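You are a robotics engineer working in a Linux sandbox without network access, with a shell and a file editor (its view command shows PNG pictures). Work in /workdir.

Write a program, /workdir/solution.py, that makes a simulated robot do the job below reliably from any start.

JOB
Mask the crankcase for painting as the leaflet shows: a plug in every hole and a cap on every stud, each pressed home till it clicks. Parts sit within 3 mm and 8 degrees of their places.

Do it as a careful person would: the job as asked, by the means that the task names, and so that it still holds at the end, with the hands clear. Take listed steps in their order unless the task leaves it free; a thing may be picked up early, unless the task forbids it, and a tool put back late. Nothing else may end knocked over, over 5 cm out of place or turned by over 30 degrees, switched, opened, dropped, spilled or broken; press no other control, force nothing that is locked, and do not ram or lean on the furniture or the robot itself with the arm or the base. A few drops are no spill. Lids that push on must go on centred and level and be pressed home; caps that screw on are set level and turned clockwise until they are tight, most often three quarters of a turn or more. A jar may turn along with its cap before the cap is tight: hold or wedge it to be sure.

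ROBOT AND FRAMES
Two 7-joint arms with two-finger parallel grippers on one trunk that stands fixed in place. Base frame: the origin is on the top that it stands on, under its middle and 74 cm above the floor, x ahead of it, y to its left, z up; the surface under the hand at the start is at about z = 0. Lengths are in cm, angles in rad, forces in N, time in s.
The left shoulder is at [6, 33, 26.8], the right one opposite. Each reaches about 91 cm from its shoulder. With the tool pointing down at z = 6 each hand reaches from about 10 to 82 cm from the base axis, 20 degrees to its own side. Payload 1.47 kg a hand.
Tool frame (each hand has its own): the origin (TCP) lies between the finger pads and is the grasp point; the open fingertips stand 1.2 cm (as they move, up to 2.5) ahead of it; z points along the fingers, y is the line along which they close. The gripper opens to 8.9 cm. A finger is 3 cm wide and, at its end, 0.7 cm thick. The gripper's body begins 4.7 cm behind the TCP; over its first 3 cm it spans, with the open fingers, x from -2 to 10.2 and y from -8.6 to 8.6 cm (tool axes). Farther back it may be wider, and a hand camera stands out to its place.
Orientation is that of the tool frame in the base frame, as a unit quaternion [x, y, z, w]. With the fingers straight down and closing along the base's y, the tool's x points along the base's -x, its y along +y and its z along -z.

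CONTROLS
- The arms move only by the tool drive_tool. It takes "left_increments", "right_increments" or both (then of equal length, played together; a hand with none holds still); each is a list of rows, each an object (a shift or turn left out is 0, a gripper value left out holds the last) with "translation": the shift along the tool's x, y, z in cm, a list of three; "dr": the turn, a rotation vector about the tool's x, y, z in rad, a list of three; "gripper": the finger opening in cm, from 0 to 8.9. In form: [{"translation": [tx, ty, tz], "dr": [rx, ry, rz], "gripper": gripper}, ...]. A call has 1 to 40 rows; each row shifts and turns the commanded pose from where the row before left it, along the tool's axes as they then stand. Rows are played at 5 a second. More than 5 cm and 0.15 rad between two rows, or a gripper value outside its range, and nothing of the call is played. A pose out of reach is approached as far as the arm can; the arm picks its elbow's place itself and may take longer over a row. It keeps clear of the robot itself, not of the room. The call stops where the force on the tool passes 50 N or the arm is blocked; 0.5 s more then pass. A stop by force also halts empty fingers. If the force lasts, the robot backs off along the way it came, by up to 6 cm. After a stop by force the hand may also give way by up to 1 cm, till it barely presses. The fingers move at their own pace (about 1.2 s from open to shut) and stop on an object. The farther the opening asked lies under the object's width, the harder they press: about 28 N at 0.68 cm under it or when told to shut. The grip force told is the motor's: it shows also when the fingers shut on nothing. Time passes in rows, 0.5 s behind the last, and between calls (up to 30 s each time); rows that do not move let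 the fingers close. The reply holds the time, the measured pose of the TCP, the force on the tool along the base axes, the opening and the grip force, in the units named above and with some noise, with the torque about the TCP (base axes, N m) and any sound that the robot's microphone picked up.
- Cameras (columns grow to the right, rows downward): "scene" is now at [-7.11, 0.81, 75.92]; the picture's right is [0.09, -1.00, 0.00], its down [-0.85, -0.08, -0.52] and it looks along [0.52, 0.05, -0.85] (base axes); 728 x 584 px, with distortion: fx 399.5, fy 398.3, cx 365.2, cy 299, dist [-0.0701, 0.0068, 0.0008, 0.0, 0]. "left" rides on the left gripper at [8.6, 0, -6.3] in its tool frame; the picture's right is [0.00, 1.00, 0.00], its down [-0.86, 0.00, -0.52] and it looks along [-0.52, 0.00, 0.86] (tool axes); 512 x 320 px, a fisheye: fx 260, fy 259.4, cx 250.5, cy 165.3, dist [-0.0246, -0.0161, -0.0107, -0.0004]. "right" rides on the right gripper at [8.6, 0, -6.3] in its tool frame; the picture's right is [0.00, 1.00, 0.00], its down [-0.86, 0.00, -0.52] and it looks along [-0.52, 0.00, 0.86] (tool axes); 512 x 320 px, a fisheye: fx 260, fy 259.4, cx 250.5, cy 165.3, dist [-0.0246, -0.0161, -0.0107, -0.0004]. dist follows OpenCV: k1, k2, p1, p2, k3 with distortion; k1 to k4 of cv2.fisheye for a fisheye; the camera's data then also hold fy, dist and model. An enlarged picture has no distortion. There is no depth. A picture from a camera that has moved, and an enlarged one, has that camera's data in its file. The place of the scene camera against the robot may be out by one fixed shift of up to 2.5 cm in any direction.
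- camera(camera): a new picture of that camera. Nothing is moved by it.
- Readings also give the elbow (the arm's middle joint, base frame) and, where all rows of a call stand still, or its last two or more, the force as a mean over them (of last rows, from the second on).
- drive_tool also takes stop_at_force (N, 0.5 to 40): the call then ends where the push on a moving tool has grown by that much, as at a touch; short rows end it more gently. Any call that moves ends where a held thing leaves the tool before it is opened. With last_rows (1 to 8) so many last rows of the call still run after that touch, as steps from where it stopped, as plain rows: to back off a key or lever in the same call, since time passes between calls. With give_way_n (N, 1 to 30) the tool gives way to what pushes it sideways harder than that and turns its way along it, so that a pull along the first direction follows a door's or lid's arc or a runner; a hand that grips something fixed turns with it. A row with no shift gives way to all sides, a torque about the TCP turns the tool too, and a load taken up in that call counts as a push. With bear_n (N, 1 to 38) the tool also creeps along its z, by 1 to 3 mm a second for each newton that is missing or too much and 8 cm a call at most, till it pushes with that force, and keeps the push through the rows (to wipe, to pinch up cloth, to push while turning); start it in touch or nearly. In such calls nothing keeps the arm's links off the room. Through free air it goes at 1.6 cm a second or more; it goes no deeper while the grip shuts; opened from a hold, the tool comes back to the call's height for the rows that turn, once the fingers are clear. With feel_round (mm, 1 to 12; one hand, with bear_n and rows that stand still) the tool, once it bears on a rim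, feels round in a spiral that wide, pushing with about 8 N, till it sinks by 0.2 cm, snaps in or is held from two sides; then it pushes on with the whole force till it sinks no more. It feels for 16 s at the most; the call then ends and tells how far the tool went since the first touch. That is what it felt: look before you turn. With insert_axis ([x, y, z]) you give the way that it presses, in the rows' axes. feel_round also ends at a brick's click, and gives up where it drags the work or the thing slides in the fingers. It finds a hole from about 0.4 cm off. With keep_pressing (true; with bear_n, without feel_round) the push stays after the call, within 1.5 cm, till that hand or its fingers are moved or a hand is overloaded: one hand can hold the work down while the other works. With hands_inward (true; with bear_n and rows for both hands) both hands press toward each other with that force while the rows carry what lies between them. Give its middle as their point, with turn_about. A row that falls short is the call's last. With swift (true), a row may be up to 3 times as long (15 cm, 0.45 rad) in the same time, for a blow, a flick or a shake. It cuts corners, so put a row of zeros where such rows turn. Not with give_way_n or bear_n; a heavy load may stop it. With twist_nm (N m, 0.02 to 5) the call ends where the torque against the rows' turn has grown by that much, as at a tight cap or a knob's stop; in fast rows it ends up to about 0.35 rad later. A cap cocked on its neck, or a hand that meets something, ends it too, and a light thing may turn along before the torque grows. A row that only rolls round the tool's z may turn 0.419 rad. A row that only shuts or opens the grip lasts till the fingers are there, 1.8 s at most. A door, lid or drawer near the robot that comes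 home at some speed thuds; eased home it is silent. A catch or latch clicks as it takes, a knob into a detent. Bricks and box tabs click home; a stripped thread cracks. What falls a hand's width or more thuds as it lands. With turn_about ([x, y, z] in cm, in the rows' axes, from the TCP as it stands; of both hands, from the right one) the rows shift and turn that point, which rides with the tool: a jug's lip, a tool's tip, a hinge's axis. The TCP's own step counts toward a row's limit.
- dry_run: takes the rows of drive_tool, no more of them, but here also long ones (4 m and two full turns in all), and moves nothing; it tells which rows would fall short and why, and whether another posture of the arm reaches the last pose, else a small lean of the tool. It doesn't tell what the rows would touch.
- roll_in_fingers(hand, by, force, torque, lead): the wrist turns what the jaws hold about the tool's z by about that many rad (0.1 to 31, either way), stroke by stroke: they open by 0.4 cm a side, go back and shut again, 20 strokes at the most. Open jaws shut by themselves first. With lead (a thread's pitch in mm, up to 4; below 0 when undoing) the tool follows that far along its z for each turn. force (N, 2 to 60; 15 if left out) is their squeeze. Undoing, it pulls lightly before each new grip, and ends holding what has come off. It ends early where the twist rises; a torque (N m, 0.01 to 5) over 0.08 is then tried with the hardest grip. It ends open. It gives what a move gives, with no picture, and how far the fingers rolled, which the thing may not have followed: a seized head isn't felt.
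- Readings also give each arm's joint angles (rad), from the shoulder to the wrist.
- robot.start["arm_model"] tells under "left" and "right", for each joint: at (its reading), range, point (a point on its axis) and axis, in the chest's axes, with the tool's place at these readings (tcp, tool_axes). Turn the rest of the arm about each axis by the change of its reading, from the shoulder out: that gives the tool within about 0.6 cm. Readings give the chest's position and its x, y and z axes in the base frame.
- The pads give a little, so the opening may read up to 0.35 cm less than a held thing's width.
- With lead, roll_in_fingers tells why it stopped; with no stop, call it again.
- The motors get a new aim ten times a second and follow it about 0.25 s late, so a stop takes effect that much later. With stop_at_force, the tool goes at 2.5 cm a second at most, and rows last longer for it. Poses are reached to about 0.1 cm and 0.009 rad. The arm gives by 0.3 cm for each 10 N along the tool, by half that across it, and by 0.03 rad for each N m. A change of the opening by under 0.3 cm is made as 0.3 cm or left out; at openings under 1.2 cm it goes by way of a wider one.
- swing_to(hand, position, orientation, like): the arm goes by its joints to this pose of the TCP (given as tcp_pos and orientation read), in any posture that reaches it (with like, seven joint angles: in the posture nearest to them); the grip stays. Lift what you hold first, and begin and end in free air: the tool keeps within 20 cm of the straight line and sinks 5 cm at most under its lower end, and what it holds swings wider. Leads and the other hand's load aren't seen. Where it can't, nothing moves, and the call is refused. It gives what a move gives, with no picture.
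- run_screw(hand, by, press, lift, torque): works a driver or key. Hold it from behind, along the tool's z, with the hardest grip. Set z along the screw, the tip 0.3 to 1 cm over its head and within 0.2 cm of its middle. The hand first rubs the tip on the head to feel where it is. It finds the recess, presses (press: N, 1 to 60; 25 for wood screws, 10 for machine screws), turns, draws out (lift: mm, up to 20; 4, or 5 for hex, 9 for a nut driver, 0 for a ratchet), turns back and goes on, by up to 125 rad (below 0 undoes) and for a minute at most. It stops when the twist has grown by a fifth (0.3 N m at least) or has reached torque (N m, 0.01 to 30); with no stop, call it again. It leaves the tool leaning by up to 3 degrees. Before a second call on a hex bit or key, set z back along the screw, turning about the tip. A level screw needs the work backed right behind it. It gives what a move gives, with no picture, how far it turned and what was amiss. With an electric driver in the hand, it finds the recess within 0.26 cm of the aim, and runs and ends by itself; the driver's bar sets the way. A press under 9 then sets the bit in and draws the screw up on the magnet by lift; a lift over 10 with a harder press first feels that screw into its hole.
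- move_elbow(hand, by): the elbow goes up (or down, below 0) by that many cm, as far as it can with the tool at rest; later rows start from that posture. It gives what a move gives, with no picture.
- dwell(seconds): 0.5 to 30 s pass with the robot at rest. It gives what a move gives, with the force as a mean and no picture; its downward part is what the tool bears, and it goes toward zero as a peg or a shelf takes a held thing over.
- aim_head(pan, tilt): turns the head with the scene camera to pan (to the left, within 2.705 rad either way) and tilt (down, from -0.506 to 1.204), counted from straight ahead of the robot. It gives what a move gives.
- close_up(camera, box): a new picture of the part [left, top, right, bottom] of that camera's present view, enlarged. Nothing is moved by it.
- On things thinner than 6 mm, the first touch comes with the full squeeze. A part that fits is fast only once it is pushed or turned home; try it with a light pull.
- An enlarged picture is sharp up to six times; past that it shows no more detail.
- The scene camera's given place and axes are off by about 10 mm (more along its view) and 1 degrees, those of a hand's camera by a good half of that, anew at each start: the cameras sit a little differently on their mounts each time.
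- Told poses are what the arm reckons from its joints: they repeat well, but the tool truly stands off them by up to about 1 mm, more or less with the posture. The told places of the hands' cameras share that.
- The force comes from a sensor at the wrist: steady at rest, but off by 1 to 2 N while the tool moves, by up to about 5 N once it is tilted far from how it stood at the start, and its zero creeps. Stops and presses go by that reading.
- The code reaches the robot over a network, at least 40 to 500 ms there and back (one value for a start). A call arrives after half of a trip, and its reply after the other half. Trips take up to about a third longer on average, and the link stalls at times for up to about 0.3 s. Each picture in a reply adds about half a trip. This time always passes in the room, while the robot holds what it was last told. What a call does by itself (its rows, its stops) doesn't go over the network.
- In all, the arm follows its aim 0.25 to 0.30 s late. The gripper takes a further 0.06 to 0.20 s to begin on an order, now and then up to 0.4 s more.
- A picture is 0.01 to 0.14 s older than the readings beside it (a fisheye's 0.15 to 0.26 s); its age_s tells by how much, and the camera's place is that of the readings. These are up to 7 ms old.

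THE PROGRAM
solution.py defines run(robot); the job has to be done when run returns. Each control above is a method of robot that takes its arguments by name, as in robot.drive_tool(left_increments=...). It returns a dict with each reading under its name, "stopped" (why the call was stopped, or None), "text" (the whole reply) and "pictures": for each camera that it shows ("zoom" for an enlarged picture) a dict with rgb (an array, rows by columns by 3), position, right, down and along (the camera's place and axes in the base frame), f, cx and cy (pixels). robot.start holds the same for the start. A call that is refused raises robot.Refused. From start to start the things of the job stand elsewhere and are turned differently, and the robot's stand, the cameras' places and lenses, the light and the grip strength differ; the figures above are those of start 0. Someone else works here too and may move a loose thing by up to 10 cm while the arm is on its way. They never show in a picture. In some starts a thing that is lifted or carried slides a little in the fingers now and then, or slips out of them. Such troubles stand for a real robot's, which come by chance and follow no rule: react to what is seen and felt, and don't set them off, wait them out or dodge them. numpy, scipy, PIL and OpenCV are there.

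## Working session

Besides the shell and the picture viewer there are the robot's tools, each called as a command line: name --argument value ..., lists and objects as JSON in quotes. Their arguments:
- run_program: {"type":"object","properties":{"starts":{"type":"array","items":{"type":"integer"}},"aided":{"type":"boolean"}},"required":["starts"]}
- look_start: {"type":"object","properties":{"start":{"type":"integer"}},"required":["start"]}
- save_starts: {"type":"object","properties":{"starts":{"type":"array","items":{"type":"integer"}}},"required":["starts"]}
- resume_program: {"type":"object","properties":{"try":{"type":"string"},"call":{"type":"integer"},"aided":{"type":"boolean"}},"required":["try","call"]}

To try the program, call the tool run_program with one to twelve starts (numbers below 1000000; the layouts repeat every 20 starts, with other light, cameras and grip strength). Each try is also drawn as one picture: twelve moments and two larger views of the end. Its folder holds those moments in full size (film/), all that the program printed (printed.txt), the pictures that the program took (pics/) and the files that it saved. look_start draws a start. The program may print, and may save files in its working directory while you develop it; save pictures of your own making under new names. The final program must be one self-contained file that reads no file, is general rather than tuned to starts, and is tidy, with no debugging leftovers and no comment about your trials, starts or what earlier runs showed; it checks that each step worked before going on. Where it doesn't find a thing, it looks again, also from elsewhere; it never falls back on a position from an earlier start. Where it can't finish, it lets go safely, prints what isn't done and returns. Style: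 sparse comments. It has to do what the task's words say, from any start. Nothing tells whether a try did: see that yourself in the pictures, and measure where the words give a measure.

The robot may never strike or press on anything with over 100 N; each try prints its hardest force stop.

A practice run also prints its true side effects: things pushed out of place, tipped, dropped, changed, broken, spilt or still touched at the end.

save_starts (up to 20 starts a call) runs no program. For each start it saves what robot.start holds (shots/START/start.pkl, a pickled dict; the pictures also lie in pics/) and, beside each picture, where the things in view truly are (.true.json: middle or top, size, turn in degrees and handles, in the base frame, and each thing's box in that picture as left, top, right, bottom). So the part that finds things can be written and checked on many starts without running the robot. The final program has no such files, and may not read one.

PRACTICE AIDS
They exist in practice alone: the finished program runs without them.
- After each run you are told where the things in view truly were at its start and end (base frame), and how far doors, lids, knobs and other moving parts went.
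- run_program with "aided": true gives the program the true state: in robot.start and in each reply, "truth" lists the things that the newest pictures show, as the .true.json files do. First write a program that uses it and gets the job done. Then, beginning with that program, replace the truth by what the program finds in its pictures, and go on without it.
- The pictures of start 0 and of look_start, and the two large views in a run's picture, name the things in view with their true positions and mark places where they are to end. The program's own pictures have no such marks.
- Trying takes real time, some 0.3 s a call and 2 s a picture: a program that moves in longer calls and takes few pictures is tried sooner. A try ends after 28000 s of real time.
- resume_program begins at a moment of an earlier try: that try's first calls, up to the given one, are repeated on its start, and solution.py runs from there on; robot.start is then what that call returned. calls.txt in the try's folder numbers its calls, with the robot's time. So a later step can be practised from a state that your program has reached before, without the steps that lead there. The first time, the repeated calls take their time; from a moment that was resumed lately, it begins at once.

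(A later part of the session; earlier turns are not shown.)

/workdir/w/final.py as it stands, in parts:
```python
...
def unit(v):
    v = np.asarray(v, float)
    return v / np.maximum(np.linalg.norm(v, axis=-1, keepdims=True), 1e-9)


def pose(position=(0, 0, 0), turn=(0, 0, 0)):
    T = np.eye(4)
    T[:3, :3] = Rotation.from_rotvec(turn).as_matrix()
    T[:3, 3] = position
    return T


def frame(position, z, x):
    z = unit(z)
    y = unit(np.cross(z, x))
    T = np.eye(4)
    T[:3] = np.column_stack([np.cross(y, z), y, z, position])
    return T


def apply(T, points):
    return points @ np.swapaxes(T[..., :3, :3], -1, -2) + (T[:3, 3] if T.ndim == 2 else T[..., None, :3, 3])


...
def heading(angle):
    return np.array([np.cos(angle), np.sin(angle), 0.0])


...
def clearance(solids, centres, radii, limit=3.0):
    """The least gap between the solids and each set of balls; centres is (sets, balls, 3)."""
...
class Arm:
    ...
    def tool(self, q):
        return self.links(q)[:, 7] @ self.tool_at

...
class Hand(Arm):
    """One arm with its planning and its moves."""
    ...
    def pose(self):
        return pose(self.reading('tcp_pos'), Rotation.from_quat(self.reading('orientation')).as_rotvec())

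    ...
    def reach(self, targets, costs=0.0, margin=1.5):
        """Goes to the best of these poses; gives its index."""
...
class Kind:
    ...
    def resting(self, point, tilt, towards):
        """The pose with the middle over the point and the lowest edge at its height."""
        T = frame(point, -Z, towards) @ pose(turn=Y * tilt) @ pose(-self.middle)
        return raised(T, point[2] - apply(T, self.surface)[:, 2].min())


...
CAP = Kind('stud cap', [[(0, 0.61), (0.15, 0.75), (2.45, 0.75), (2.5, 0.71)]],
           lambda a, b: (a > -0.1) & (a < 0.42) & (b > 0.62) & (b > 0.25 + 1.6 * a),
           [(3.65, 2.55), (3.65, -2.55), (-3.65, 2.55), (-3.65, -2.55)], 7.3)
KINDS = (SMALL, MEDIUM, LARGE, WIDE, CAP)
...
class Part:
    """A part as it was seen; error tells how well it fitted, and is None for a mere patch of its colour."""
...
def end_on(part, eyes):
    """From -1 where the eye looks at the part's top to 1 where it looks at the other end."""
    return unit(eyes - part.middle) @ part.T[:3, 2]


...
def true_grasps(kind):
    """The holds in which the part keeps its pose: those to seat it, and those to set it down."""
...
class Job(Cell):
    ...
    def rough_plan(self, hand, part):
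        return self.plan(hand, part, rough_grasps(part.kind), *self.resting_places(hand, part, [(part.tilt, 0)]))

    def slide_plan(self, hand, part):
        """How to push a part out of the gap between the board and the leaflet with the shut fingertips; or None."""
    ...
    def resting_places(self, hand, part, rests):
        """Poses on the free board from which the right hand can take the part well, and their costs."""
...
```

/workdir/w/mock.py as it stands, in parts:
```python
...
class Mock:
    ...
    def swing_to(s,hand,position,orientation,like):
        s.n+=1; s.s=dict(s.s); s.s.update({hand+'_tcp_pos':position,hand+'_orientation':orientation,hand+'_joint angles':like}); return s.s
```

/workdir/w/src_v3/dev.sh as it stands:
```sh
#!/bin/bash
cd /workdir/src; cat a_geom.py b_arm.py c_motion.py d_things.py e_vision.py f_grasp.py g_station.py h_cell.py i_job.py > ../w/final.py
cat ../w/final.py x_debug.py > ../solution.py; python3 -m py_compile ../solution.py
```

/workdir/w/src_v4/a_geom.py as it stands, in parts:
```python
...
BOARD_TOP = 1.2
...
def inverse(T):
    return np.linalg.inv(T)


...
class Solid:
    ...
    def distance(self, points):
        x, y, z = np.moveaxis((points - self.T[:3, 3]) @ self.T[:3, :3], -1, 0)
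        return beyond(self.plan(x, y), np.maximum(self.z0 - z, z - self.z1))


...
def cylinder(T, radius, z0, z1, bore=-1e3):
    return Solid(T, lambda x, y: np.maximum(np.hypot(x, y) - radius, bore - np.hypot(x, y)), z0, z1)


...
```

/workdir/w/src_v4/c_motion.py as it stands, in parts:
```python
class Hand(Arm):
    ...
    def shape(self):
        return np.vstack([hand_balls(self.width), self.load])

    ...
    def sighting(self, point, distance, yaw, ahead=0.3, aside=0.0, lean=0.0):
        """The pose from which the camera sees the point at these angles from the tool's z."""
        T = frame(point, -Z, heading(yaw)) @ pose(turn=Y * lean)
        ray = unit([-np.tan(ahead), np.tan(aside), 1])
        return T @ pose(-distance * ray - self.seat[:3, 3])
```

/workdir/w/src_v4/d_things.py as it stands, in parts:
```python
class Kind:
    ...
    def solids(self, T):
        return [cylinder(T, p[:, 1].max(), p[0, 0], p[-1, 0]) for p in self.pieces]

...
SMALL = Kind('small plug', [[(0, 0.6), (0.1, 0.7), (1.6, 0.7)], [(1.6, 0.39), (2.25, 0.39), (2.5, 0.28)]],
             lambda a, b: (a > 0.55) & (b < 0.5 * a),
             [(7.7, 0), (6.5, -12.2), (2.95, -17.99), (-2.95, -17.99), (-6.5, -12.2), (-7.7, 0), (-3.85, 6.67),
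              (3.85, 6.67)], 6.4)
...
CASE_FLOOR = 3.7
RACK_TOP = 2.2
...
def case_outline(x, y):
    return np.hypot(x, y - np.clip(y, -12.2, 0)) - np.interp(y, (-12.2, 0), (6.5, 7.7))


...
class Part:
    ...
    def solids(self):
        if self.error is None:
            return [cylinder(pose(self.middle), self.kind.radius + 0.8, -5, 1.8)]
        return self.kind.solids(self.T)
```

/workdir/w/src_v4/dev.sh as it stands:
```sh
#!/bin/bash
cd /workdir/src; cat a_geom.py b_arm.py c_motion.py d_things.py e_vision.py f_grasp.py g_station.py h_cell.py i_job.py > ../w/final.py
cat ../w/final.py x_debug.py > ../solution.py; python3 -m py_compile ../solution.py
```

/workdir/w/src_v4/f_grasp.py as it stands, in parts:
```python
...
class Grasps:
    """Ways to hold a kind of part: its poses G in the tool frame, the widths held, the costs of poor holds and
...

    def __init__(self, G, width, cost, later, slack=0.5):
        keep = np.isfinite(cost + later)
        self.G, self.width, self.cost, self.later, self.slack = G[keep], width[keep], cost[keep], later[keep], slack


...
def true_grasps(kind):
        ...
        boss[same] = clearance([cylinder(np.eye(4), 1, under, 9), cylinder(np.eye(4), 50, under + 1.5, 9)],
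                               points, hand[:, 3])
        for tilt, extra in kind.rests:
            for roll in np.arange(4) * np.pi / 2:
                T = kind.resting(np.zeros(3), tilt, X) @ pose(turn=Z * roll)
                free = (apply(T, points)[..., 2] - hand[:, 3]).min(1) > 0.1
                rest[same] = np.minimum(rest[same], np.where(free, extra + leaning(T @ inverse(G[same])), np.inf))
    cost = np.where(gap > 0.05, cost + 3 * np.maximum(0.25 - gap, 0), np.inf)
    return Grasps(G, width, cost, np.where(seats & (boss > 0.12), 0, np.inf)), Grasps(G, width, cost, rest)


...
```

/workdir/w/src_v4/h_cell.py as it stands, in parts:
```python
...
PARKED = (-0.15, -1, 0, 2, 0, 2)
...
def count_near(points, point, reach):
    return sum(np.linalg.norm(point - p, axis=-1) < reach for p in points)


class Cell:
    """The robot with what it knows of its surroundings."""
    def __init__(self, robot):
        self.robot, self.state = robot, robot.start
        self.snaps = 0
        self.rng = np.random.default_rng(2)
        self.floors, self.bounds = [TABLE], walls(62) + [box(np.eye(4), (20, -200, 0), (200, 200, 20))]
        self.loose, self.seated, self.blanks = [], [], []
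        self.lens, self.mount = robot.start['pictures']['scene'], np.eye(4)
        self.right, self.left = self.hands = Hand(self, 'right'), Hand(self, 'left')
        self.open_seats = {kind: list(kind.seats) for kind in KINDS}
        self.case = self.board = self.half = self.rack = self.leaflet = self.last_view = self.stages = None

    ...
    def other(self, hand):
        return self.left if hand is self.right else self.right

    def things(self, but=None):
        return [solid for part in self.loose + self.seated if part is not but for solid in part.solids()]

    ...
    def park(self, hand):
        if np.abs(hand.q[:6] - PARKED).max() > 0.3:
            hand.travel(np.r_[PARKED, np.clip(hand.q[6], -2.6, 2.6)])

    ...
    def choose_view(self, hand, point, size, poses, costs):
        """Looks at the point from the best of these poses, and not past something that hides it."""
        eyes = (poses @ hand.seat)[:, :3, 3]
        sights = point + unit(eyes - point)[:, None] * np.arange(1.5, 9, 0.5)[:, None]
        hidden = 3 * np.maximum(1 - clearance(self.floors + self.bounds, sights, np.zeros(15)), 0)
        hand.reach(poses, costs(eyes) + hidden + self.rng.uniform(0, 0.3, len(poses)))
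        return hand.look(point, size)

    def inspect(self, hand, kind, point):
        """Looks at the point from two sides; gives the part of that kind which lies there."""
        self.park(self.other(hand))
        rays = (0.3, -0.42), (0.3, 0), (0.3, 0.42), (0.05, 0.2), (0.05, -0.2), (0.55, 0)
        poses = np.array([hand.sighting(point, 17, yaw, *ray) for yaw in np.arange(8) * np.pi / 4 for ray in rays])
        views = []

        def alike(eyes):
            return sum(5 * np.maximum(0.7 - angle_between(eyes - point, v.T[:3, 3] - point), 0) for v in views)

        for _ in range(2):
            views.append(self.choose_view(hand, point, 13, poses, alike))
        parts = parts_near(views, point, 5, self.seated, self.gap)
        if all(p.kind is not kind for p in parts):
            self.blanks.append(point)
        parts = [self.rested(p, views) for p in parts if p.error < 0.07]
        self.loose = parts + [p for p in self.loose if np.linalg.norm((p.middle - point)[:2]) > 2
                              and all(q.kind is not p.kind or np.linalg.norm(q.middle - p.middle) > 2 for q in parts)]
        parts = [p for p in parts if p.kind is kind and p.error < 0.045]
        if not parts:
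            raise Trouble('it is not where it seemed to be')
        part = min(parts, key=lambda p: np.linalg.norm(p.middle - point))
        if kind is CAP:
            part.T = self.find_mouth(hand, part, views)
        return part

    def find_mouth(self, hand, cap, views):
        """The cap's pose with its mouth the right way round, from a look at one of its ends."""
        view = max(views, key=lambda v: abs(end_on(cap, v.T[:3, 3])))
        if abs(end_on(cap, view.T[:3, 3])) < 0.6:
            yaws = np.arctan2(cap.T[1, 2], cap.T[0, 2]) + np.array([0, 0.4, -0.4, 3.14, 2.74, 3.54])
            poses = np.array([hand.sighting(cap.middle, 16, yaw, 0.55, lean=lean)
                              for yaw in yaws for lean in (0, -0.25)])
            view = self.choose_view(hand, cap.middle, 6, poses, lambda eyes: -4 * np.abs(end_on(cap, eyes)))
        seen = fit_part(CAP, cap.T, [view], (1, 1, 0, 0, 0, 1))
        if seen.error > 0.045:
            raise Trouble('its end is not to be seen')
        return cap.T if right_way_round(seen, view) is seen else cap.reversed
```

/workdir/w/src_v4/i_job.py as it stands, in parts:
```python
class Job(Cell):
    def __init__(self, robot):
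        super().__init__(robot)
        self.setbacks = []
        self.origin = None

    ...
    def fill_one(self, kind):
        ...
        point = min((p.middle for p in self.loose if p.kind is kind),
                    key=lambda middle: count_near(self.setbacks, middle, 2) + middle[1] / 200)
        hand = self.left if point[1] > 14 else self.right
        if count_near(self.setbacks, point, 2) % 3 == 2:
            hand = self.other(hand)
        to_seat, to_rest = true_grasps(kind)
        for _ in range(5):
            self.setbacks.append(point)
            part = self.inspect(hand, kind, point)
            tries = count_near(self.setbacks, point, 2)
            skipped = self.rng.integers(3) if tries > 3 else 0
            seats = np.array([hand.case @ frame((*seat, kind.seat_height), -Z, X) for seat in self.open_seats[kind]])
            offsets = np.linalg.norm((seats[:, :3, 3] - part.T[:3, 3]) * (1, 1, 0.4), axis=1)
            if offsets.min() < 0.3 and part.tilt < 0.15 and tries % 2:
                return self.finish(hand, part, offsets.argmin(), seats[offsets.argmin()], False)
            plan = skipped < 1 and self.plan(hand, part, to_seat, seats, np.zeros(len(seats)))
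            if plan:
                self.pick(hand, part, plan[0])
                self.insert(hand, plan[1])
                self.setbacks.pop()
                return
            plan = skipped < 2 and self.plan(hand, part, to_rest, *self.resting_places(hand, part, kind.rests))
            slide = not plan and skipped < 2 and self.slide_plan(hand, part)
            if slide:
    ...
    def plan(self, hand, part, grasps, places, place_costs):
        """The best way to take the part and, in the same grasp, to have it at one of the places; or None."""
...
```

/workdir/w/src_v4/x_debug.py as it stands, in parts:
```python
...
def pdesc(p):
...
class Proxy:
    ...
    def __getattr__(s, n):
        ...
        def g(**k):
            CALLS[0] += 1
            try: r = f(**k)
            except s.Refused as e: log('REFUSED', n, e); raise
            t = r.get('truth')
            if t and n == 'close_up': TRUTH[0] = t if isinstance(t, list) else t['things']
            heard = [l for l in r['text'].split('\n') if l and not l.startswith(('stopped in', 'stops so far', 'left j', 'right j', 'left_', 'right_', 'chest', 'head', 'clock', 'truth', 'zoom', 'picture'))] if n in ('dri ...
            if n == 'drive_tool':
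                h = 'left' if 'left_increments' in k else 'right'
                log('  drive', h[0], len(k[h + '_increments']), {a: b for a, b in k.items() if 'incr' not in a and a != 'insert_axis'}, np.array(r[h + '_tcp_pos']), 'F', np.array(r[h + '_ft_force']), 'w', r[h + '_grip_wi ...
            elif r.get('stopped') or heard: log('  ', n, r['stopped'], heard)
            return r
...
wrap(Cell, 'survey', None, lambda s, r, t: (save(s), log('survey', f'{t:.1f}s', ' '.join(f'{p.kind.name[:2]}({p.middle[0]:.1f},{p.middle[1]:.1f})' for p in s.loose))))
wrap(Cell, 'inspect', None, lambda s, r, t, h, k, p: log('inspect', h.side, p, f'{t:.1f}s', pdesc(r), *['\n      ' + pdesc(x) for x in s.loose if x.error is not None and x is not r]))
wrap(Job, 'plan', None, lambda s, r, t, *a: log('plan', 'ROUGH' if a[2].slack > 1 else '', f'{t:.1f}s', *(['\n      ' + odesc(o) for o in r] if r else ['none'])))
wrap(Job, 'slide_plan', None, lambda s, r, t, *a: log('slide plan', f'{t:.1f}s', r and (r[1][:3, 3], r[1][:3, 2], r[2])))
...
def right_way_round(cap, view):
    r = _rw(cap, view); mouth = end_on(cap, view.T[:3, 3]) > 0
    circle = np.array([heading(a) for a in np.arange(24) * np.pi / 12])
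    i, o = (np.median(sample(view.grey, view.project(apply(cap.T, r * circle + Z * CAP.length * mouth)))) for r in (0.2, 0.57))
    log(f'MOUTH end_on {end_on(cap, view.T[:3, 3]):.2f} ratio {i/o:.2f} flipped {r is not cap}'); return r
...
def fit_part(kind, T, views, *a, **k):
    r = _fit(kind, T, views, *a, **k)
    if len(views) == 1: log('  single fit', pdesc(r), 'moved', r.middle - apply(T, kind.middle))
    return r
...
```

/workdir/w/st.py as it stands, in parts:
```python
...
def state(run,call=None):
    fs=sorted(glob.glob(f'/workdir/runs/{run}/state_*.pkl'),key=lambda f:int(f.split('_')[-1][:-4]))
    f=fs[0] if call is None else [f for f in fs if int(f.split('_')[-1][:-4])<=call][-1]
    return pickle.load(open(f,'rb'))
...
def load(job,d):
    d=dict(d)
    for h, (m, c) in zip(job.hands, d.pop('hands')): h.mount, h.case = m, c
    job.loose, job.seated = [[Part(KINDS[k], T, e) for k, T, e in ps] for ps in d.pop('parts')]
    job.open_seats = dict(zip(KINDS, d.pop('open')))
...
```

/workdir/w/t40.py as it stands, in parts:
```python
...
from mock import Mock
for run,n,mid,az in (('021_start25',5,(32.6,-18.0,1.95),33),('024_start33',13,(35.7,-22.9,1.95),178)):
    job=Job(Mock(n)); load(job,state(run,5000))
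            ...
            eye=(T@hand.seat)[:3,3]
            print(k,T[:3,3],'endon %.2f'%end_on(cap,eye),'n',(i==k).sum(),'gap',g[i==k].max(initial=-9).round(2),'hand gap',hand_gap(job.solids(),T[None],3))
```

```bash
cd /workdir/src; cat > ../w/ed1.py <<'EOF'
def sub(f, a, b):
    s = open(f).read()
    assert s.count(a) == 1, (f, a, s.count(a))
    open(f, 'w').write(s.replace(a, b))
s = open('h_cell.py').read()
i = s.index("        part = min(parts, key=lambda p: np.linalg.norm(p.middle - point))\n        if kind is CAP:")
s = s[:i] + '''        part = min(parts, key=lambda p: np.linalg.norm(p.middle - point))
        return part, kind is not CAP or self.find_mouth(hand, part, views)

    def find_mouth(self, hand, cap, views):
        """Turns the cap's pose the right way round, from a look at one of its ends; tells whether it could."""
        screens = self.floors + self.bounds + self.things(cap)

        def squareness(eyes):
            """How squarely each eye sees an end of the cap; zero where something is in the way."""
            slant = end_on(cap, eyes)
            ends = apply(cap.T, (slant > 0)[:, None] * CAP.length * Z)
            sights = ends[:, None] + unit(eyes - ends)[:, None] * np.arange(0.5, 9, 0.4)[:, None]
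            return np.abs(slant) * (clearance(screens, sights, np.zeros(sights.shape[1])) > 0.7)

        seen = squareness(np.array([v.T[:3, 3] for v in views]))
        view = views[seen.argmax()]
        if seen.max() < 0.6:
            rays = (0.55, 0, 0), (0.55, 0, -0.25), (0.2, 0.75, 0), (0.2, -0.75, 0), (0, 0, 0.7)
            poses = np.array([hand.sighting(cap.middle, distance, yaw, *ray) for distance in (16, 22)
                              for yaw in np.arange(16) * np.pi / 8 for ray in rays])
            poses = poses[squareness((poses @ hand.seat)[:, :3, 3]) > 0.5]
            try:
                view = self.choose_view(hand, cap.middle, 6, poses, lambda eyes: (
                    0.08 * np.linalg.norm(eyes - cap.middle, axis=1) - 6 * squareness(eyes)))
            except Trouble:
                return False
        again = fit_part(CAP, cap.T, [view], (1, 1, 0, 0, 0, 1), self.floors)
        if again.error > 0.045:
            return False
        if right_way_round(again, view) is not again:
            cap.T = cap.reversed
        return True


'''
open('h_cell.py', 'w').write(s)
sub('h_cell.py', '''"""Looks at the point from two sides; gives the part of that kind which lies there."""''',
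 '''"""Looks at the point from two sides; gives the part of that kind there, and whether its way round is sure."""''')
sub('i_job.py', "part = self.inspect(hand, kind, point)", "part, sure = self.inspect(hand, kind, point)")
sub('i_job.py', "if offsets.min() < 0.3 and part.tilt < 0.15 and tries % 2:", "if sure and offsets.min() < 0.3 and part.tilt < 0.15 and tries % 2:")
sub('i_job.py', "plan = skipped < 1 and self.plan(hand, part, to_seat", "plan = sure and skipped < 1 and self.plan(hand, part, to_seat")
sub('f_grasp.py', """    return Grasps(G, width, cost, np.where(seats & (boss > 0.12), 0, np.inf)), Grasps(G, width, cost, rest)""",
 """    return Grasps(G, width, cost, np.where(seats & (boss > 0.12), 0, np.inf), 0.5), Grasps(G, width, cost, rest, 0.75)""")
sub('f_grasp.py', "later, slack=0.5):", "later, slack):")
sub('x_debug.py', "pdesc(r), *['\\n      ' + pdesc(x) for x in s.loose if x.error is not None and x is not r]))", "pdesc(r[0]), r[1], *['\\n      ' + pdesc(x) for x in s.loose if x.error is not None and x is not r[0]]))")
EOF
python3 ../w/ed1.py; ./dev.sh; cp ../w/final.py ../solution.py; grep -n "def reach" -A14 c_motion.py; grep -n "def postures" -A12 b_arm.py; cat ../w/t31.py | head -50; nproc
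```

```text
134:    def reach(self, targets, costs=0.0, margin=1.5):
135-        """Goes to the best of these poses; gives its index."""
136-        targets = np.array(targets)
137-        q, index = self.postures(targets)
138-        if len(q):
139-            gaps = self.room(q)
140-            cost = self.strain(q) + (np.zeros(len(targets)) + costs)[index] + 0.5 * (3 - gaps)
141-            for i in [i for i in np.argsort(cost) if gaps[i] > margin][:4]:
142-                path = self.route(q[i])
143-                if path:
144-                    self.travel(q[i], path)
145-                    return index[i]
146-        raise Trouble('out of reach')
147-
148-    def drive(self, rows, **options):
92:    def postures(self, targets):
93-        """Valid postures for the targets, with the index of the target of each."""
94-        rows = grid(np.arange(len(targets)), (-1.2, -0.7, -0.25, 0.25, 0.7), (-1.6, 0, 1.6))
95-        index = rows[:, 0].astype(int)
96-        away = targets[index, :3, 3] - 20 * targets[index, :3, 2] - self.points[0]
97-        q = np.tile([0, -0.1, 0, 1.8, 0, 1.2, 0], (len(rows), 1))
98-        q[:, 0] = self.sign * np.arctan2(away[:, 1], away[:, 0]) - rows[:, 1]
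99-        q[:, 2], q[:, 4] = rows[:, 1], rows[:, 2]
100-        q, valid = self.solve(targets[index], q)
101-        _, first = np.unique(np.c_[index, q.round(1)][valid], axis=0, return_index=True)
102-        return q[valid][first], index[valid][first]
103-
104-
from st import *
from mock import Mock
from multiprocessing import Pool
import re
def go(run):
    n=int(run.split('start')[1]); j=Job(Mock(n%20)); F=files(run); out=[]; side=None
    L=open(f'/workdir/runs/{run}/log.txt').read().split('\n')
    for i,l in enumerate(L):
        m=re.match(r'\[(\d+) \d+\]\s+travel (.)',l)
        if m: side=m[2]
        m=re.match(r'\[\d+ \d+\] ==== fill (.*) clock',l)
        if m: kind=[k for k in KINDS if k.name==m[1]][0]
        m=re.match(r'\[(\d+) \d+\] inspect (right|left) \[(.*?)\] \S+ [a-z ]+ \[(.*?)\] tilt (\d+) az \S+ e (\S+)',l)
        t=re.match(r'\[(\d+) \d+\] inspect TROUBLE it is not where',l)
        if not (m or t) or kind is CAP or kind.name not in sys.argv[1]: continue
        call=int((m or t)[1]); load(j,state(run,call)); h=j.hands[side=='l']
        cs=[k for k in F if k<=call][-2:]
        if m:
            f=lambda s:np.array(s.split(),float); point=f(m[3]); old=f(m[4])
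        elif n==38: point=old=np.array([30.04,-27.85,2.6])
        else: continue
        views=[View(pic(F[c]),h.mount,point) for c in cs]
        ps=[p for p in parts_near(views,point,5,j.seated,j.gap) if p.kind is kind]
        if not ps: out.append((run,call,'NONE')); continue
        p=min(ps,key=lambda p:np.linalg.norm(p.middle-point)); r=j.rested(p,views)
        out.append((run,call,kind.name,'old e',float(m[6]) if m else None,'free',p.error,'new',r.error,'moved',r.middle-old,'tilt',m and int(m[5]),np.degrees(r.tilt)))
    return out
if __name__=='__main__':
    R=sum(Pool(4).map(go,[d.split('/')[-1] for d in sorted(glob.glob('/workdir/runs/021_start*'))],1),[])
    for r in R:
        if len(r)<4 or r[4] is None or sys.argv[1]=='wide plug' or abs(r[4]-r[8])>0.004 or np.abs(r[10]).max()>0.04 or abs(r[12]-r[13])>1.5: print(*[round(x,3) if isinstance(x,float) else x for x in r])
    print(len(R))
2
```

```bash
cd /workdir/src; python3 - <<'EOF'
def sub(f, a, b):
    s = open(f).read()
    assert s.count(a) == 1, (f, a, s.count(a))
    open(f, 'w').write(s.replace(a, b))
sub('h_cell.py', "(0.55, 0, -0.25), (0.2, 0.75, 0), (0.2, -0.75, 0), (0, 0, 0.7)", "(0.55, 0, -0.25), (0.2, 0, -0.6), (0.2, 0.75, 0), (0.2, -0.75, 0)")
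sub('h_cell.py', """            poses = poses[squareness((poses @ hand.seat)[:, :3, 3]) > 0.5]
            try:""", """            poses = poses[squareness((poses @ hand.seat)[:, :3, 3]) > 0.5]
            if not len(poses):
                return False
            try:""")
EOF
./dev.sh; cp ../w/final.py ../solution.py; cd ../w
cat > cover.py <<'EOF'
"""Offline coverage: can a part at a random place be looked at, and is there a plan for it?"""
from st import *
import final
from mock import Mock
from multiprocessing import Pool
import time
class M(Mock):
    def swing_to(s,**k):
        r=Mock.swing_to(s,**k); r['stopped']=None; r['text']=''; return r
class V:
    def __init__(s,T): s.T=T
Hand.look=lambda h,p,size: V(h.pose@h.seat@h.mount)
final.fit_part=lambda kind,T,*a,**k: Part(kind,T,0.01)
final.right_way_round=lambda c,v: c
def setup(run,n,call=5000):
    job=Job(M(n)); load(job,state(run,call)); job.setbacks=[]
    for h in job.hands:
        q=np.r_[PARKED,0]; T=h.tool(q[None])[0]
        job.robot.s.update({h.side+'_joint angles':q,h.side+'_tcp_pos':T[:3,3],h.side+'_orientation':Rotation.from_matrix(T[:3,:3]).as_quat(),h.side+'_grip_width':3})
    job.state=job.robot.s; job.loose=[]
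    return job
def trial(job,part,hand):
    kind=part.kind; job.loose=[part]; out=[]
    final.parts_near=lambda *a: [part]; job.rested=lambda p,v: p
    job.park(hand); t=time.process_time()
    try: part,sure=job.inspect(hand,kind,part.middle)
    except Trouble as e: return 'INSPECT '+str(e)
    to_seat,to_rest=true_grasps(kind)
    seat=kind.seats[0]; keep=job.seated
    job.seated=[p for p in keep if np.linalg.norm((p.middle-apply(job.case,np.r_[seat,0]))[:2])>1 and KINDS.index(p.kind)<=KINDS.index(kind)]
    seats=np.array([hand.case@frame((*seat,kind.seat_height),-Z,X)])
    try:
        if sure and job.plan(hand,part,to_seat,seats,np.zeros(1)): r='seat'
        elif job.plan(hand,part,to_rest,*job.resting_places(hand,part,kind.rests)): r='rest'
        elif job.slide_plan(hand,part): r='slide'
        elif job.rough_plan(hand,part): r='rough'
        else: r='NONE'
    finally: job.seated=keep
    return r+('' if sure else ' unsure')
if __name__=='__main__':
    for run,n,mid,az in (('021_start25',5,(32.6,-18.0),33),('021_start25',5,(32.6,-18.0),213),('024_start33',13,(35.7,-22.9),178),('024_start33',13,(35.7,-22.9),-2)):
        job=setup(run,n)
        for hand in job.hands:
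            cap=Part(CAP,CAP.resting(np.array([*mid,1.2]),CAP.lying,heading(np.radians(az))),0.01)
            cv=job.choose_view
            def spy(h,p,size,*a):
                v=Cell.choose_view(job,h,p,size,*a); print('   view',size,'endon %.2f'%end_on(cap,v.T[:3,3]),'dist %.0f'%np.linalg.norm(v.T[:3,3]-p),h.pose[:3,2]); return v
            job.choose_view=spy
            print(run,hand.side,trial(job,cap,hand))
EOF
time python3 cover.py
```

```text
   view 13 endon 0.46 dist 16 [ 0.  0. -1.]
   view 13 endon -0.23 dist 17 [ 0. -0. -1.]
   view 6 endon 0.70 dist 16 [-0.52 -0.22 -0.83]
021_start25 right rest
   view 13 endon -0.26 dist 16 [-0.  0. -1.]
   view 13 endon 0.30 dist 16 [-0. -0. -1.]
   view 6 endon 0.65 dist 15 [-0.52 -0.22 -0.83]
021_start25 left rest
   view 13 endon -0.46 dist 16 [ 0.  0. -1.]
   view 13 endon 0.23 dist 17 [ 0. -0. -1.]
   view 6 endon -0.70 dist 16 [-0.52 -0.22 -0.83]
021_start25 right rest
   view 13 endon 0.26 dist 16 [-0.  0. -1.]
   view 13 endon -0.30 dist 16 [-0. -0. -1.]
   view 6 endon -0.65 dist 15 [-0.52 -0.22 -0.83]
021_start25 left rest
   view 13 endon -0.33 dist 18 [-0.  0. -1.]
   view 13 endon 0.21 dist 18 [ 0. -0. -1.]
   view 6 endon -0.64 dist 17 [-0.  0. -1.]
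024_start33 right rest
   view 13 endon 0.12 dist 17 [-0. -0. -1.]
   view 13 endon 0.07 dist 17 [-0.  0. -1.]
   view 6 endon -0.67 dist 16 [-0.52 -0.22 -0.83]
024_start33 left rest
   view 13 endon 0.33 dist 18 [-0.  0. -1.]
   view 13 endon -0.21 dist 18 [ 0. -0. -1.]
   view 6 endon 0.64 dist 17 [-0.  0. -1.]
024_start33 right rest
   view 13 endon -0.12 dist 17 [-0. -0. -1.]
   view 13 endon -0.07 dist 17 [-0.  0. -1.]
   view 6 endon 0.67 dist 16 [-0.52 -0.22 -0.83]
024_start33 left rest
real	0m16.178s
user	0m16.004s
sys	0m0.304s
```

```bash
cd /workdir/w; cat > cover2.py <<'EOF'
from cover import *
RUNS=[('021_start25',5),('024_start33',13),('024_start28',8),('024_start31',11),('021_start20',0),('021_start29',9)]
def go(a):
    seed,count=a; rng=np.random.default_rng(seed); run,n=RUNS[seed%len(RUNS)]; job=setup(run,n); out=[]
    allseated=job.seated
    for _ in range(count):
        kind=KINDS[rng.choice([0,0,1,2,3,4,4])]
        job.seated=[p for p in allseated if KINDS.index(p.kind)<=KINDS.index(kind)]
        zone=rng.choice(['near','near','on','board','table','rack'])
        for _ in range(100000):
            p=apply(job.board,np.r_[rng.uniform(-1,1,2)*(job.half+9),0]); c=case_outline(*apply(inverse(job.case),p)[:2])
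            onb=(np.abs(apply(inverse(job.board),p)[:2])<job.half).all(); rd=job.rack[0].distance(p+Z*2)
            if not {'near':0<c<4,'on':c<0,'board':onb and c>4 and rd>3,'table':not onb,'rack':rd<3}[zone]: continue
            z=CASE_FLOOR if c<0 else RACK_TOP if rd<0 else BOARD_TOP if onb else 0
            tilt=kind.lying if kind in (SMALL,CAP) and rng.random()<.85 else rng.choice([0,kind.lying]) if kind not in (SMALL,CAP) else np.pi*(kind is SMALL or rng.random()<.5)
            T=kind.resting(np.r_[p[:2],z],tilt,heading(rng.uniform(0,7))); part=Part(kind,T,0.01); job.loose=[]
            if clearance(job.solids()+[cylinder(pose(h.points[0]),9,-30,8) for h in job.hands],apply(T,kind.surface)[None],np.zeros(len(kind.surface)))[0]>-0.02: break
        else: continue
        hand=job.left if p[1]>14 else job.right; res=[]
        for h in (hand,job.other(hand)):
            res.append(trial(job,Part(kind,T.copy(),0.01),h))
            if 'NONE' not in res[-1] and 'INSPECT' not in res[-1]: break
        out.append((zone,kind.name,run,part.middle,round(np.degrees(tilt)),round(np.degrees(np.arctan2(T[1,2],T[0,2]))),round(c,1),res,T))
    return out
if __name__=='__main__':
    R=sum(Pool(2).map(go,[(s,int(sys.argv[2])) for s in range(int(sys.argv[1]),int(sys.argv[1])+6)],1),[])
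    pickle.dump(R,open(f'cover_{sys.argv[1]}.pkl','wb'))
    import collections
    for k,v in sorted(collections.Counter((r[0],' / '.join(r[7])) for r in R).items()): print(k,v)
    for r in R:
        if len(r[7])>1 or 'unsure' in r[7][0]: print(*r[:8])
EOF
export OMP_NUM_THREADS=1 OPENBLAS_NUM_THREADS=1; time timeout 570 python3 cover2.py 0 45
```

```text
(np.str_('board'), 'INSPECT out of reach / seat') 1
(np.str_('board'), 'rest') 24
(np.str_('board'), 'seat') 18
(np.str_('near'), 'rest') 57
(np.str_('near'), 'rough') 5
(np.str_('near'), 'seat') 25
(np.str_('on'), 'NONE / NONE') 1
(np.str_('on'), 'rest') 22
(np.str_('on'), 'rest unsure') 2
(np.str_('on'), 'rough') 15
(np.str_('on'), 'seat') 8
(np.str_('rack'), 'rest') 18
(np.str_('rack'), 'seat') 38
(np.str_('table'), 'INSPECT out of reach / INSPECT out of reach') 4
(np.str_('table'), 'INSPECT out of reach / NONE') 1
(np.str_('table'), 'INSPECT out of reach / rest') 1
(np.str_('table'), 'INSPECT out of reach / rough') 1
(np.str_('table'), 'rest') 15
(np.str_('table'), 'rough') 1
(np.str_('table'), 'seat') 13
on stud cap 024_start33 [ 38.06 -12.72   4.45] 90 -160 -6.0 ['rest unsure']
table wide plug 024_start33 [ 14.97 -39.6    1.46] 136 -77 27.9 ['INSPECT out of reach', 'INSPECT out of reach']
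table small plug 024_start33 [17.41 35.89  0.7 ] 90 -28 34.7 ['INSPECT out of reach', 'NONE']
on stud cap 024_start28 [ 42.51 -12.7    4.45] 90 -149 -2.1 ['rest unsure']
table stud cap 024_start31 [ 6.6  15.25  1.25] 180 19 20.6 ['INSPECT out of reach', 'rest']
board medium plug 024_start31 [ 18.48 -26.98   2.6 ] 0 0 16.6 ['INSPECT out of reach', 'seat']
table small plug 024_start31 [ 6.67 22.21  1.25] 180 25 24.1 ['INSPECT out of reach', 'INSPECT out of reach']
table small plug 021_start20 [13.26 40.41  0.7 ] 90 -31 32.3 ['INSPECT out of reach', 'INSPECT out of reach']
table stud cap 021_start20 [ 13.24 -23.38   0.75] 90 25 24.7 ['INSPECT out of reach', 'rough']
on stud cap 021_start29 [30.88 -3.15  4.45] 90 -150 -4.1 ['NONE', 'NONE']
table stud cap 021_start29 [  8.01 -22.12   0.75] 90 -176 18.2 ['INSPECT out of reach', 'INSPECT out of reach']
real	2m41.175s
user	5m1.350s
sys	0m1.677s
```

```bash
cd /workdir/src; python3 - <<'EOF'
def sub(f, a, b):
    s = open(f).read()
    assert s.count(a) == 1, (f, a, s.count(a))
    open(f, 'w').write(s.replace(a, b))
sub('h_cell.py', "self.loose, self.seated, self.blanks = [], [], []", "self.loose, self.seated, self.blanks, self.setbacks = [], [], [], []")
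sub('i_job.py', "        self.setbacks = []\n", "")
sub('h_cell.py', """        hand.reach(poses, costs(eyes) + hidden + self.rng.uniform(0, 0.3, len(poses)))""",
"""        variety = 0.3 * np.clip(count_near(self.setbacks, point, 2), 1, 7)
        hand.reach(poses, costs(eyes) + hidden + self.rng.uniform(0, variety, len(poses)))""")
EOF
./dev.sh; awk 'length>120 {print FILENAME": "FNR": "length}' ../w/final.py; cat ../w/sum.sh
```

```text
#!/bin/bash
for d in /workdir/runs/$1_start*; do echo "$(basename $d) snaps $(grep -c 'heard: snap' $d/log.txt) pops $(grep -c "pop'" $d/log.txt) press $(grep -c PRESSED $d/log.txt) feel $(grep -c feel_round $d/log.txt) rough $(grep -c 'plan ROUGH' $d/log.txt) slide $(grep -c 'slide plan' $d/log.txt) missing $(grep -c MISSING $d/log.txt)"; grep "fill_one TROUBLE" $d/log.txt | cut -c1-110; done
```

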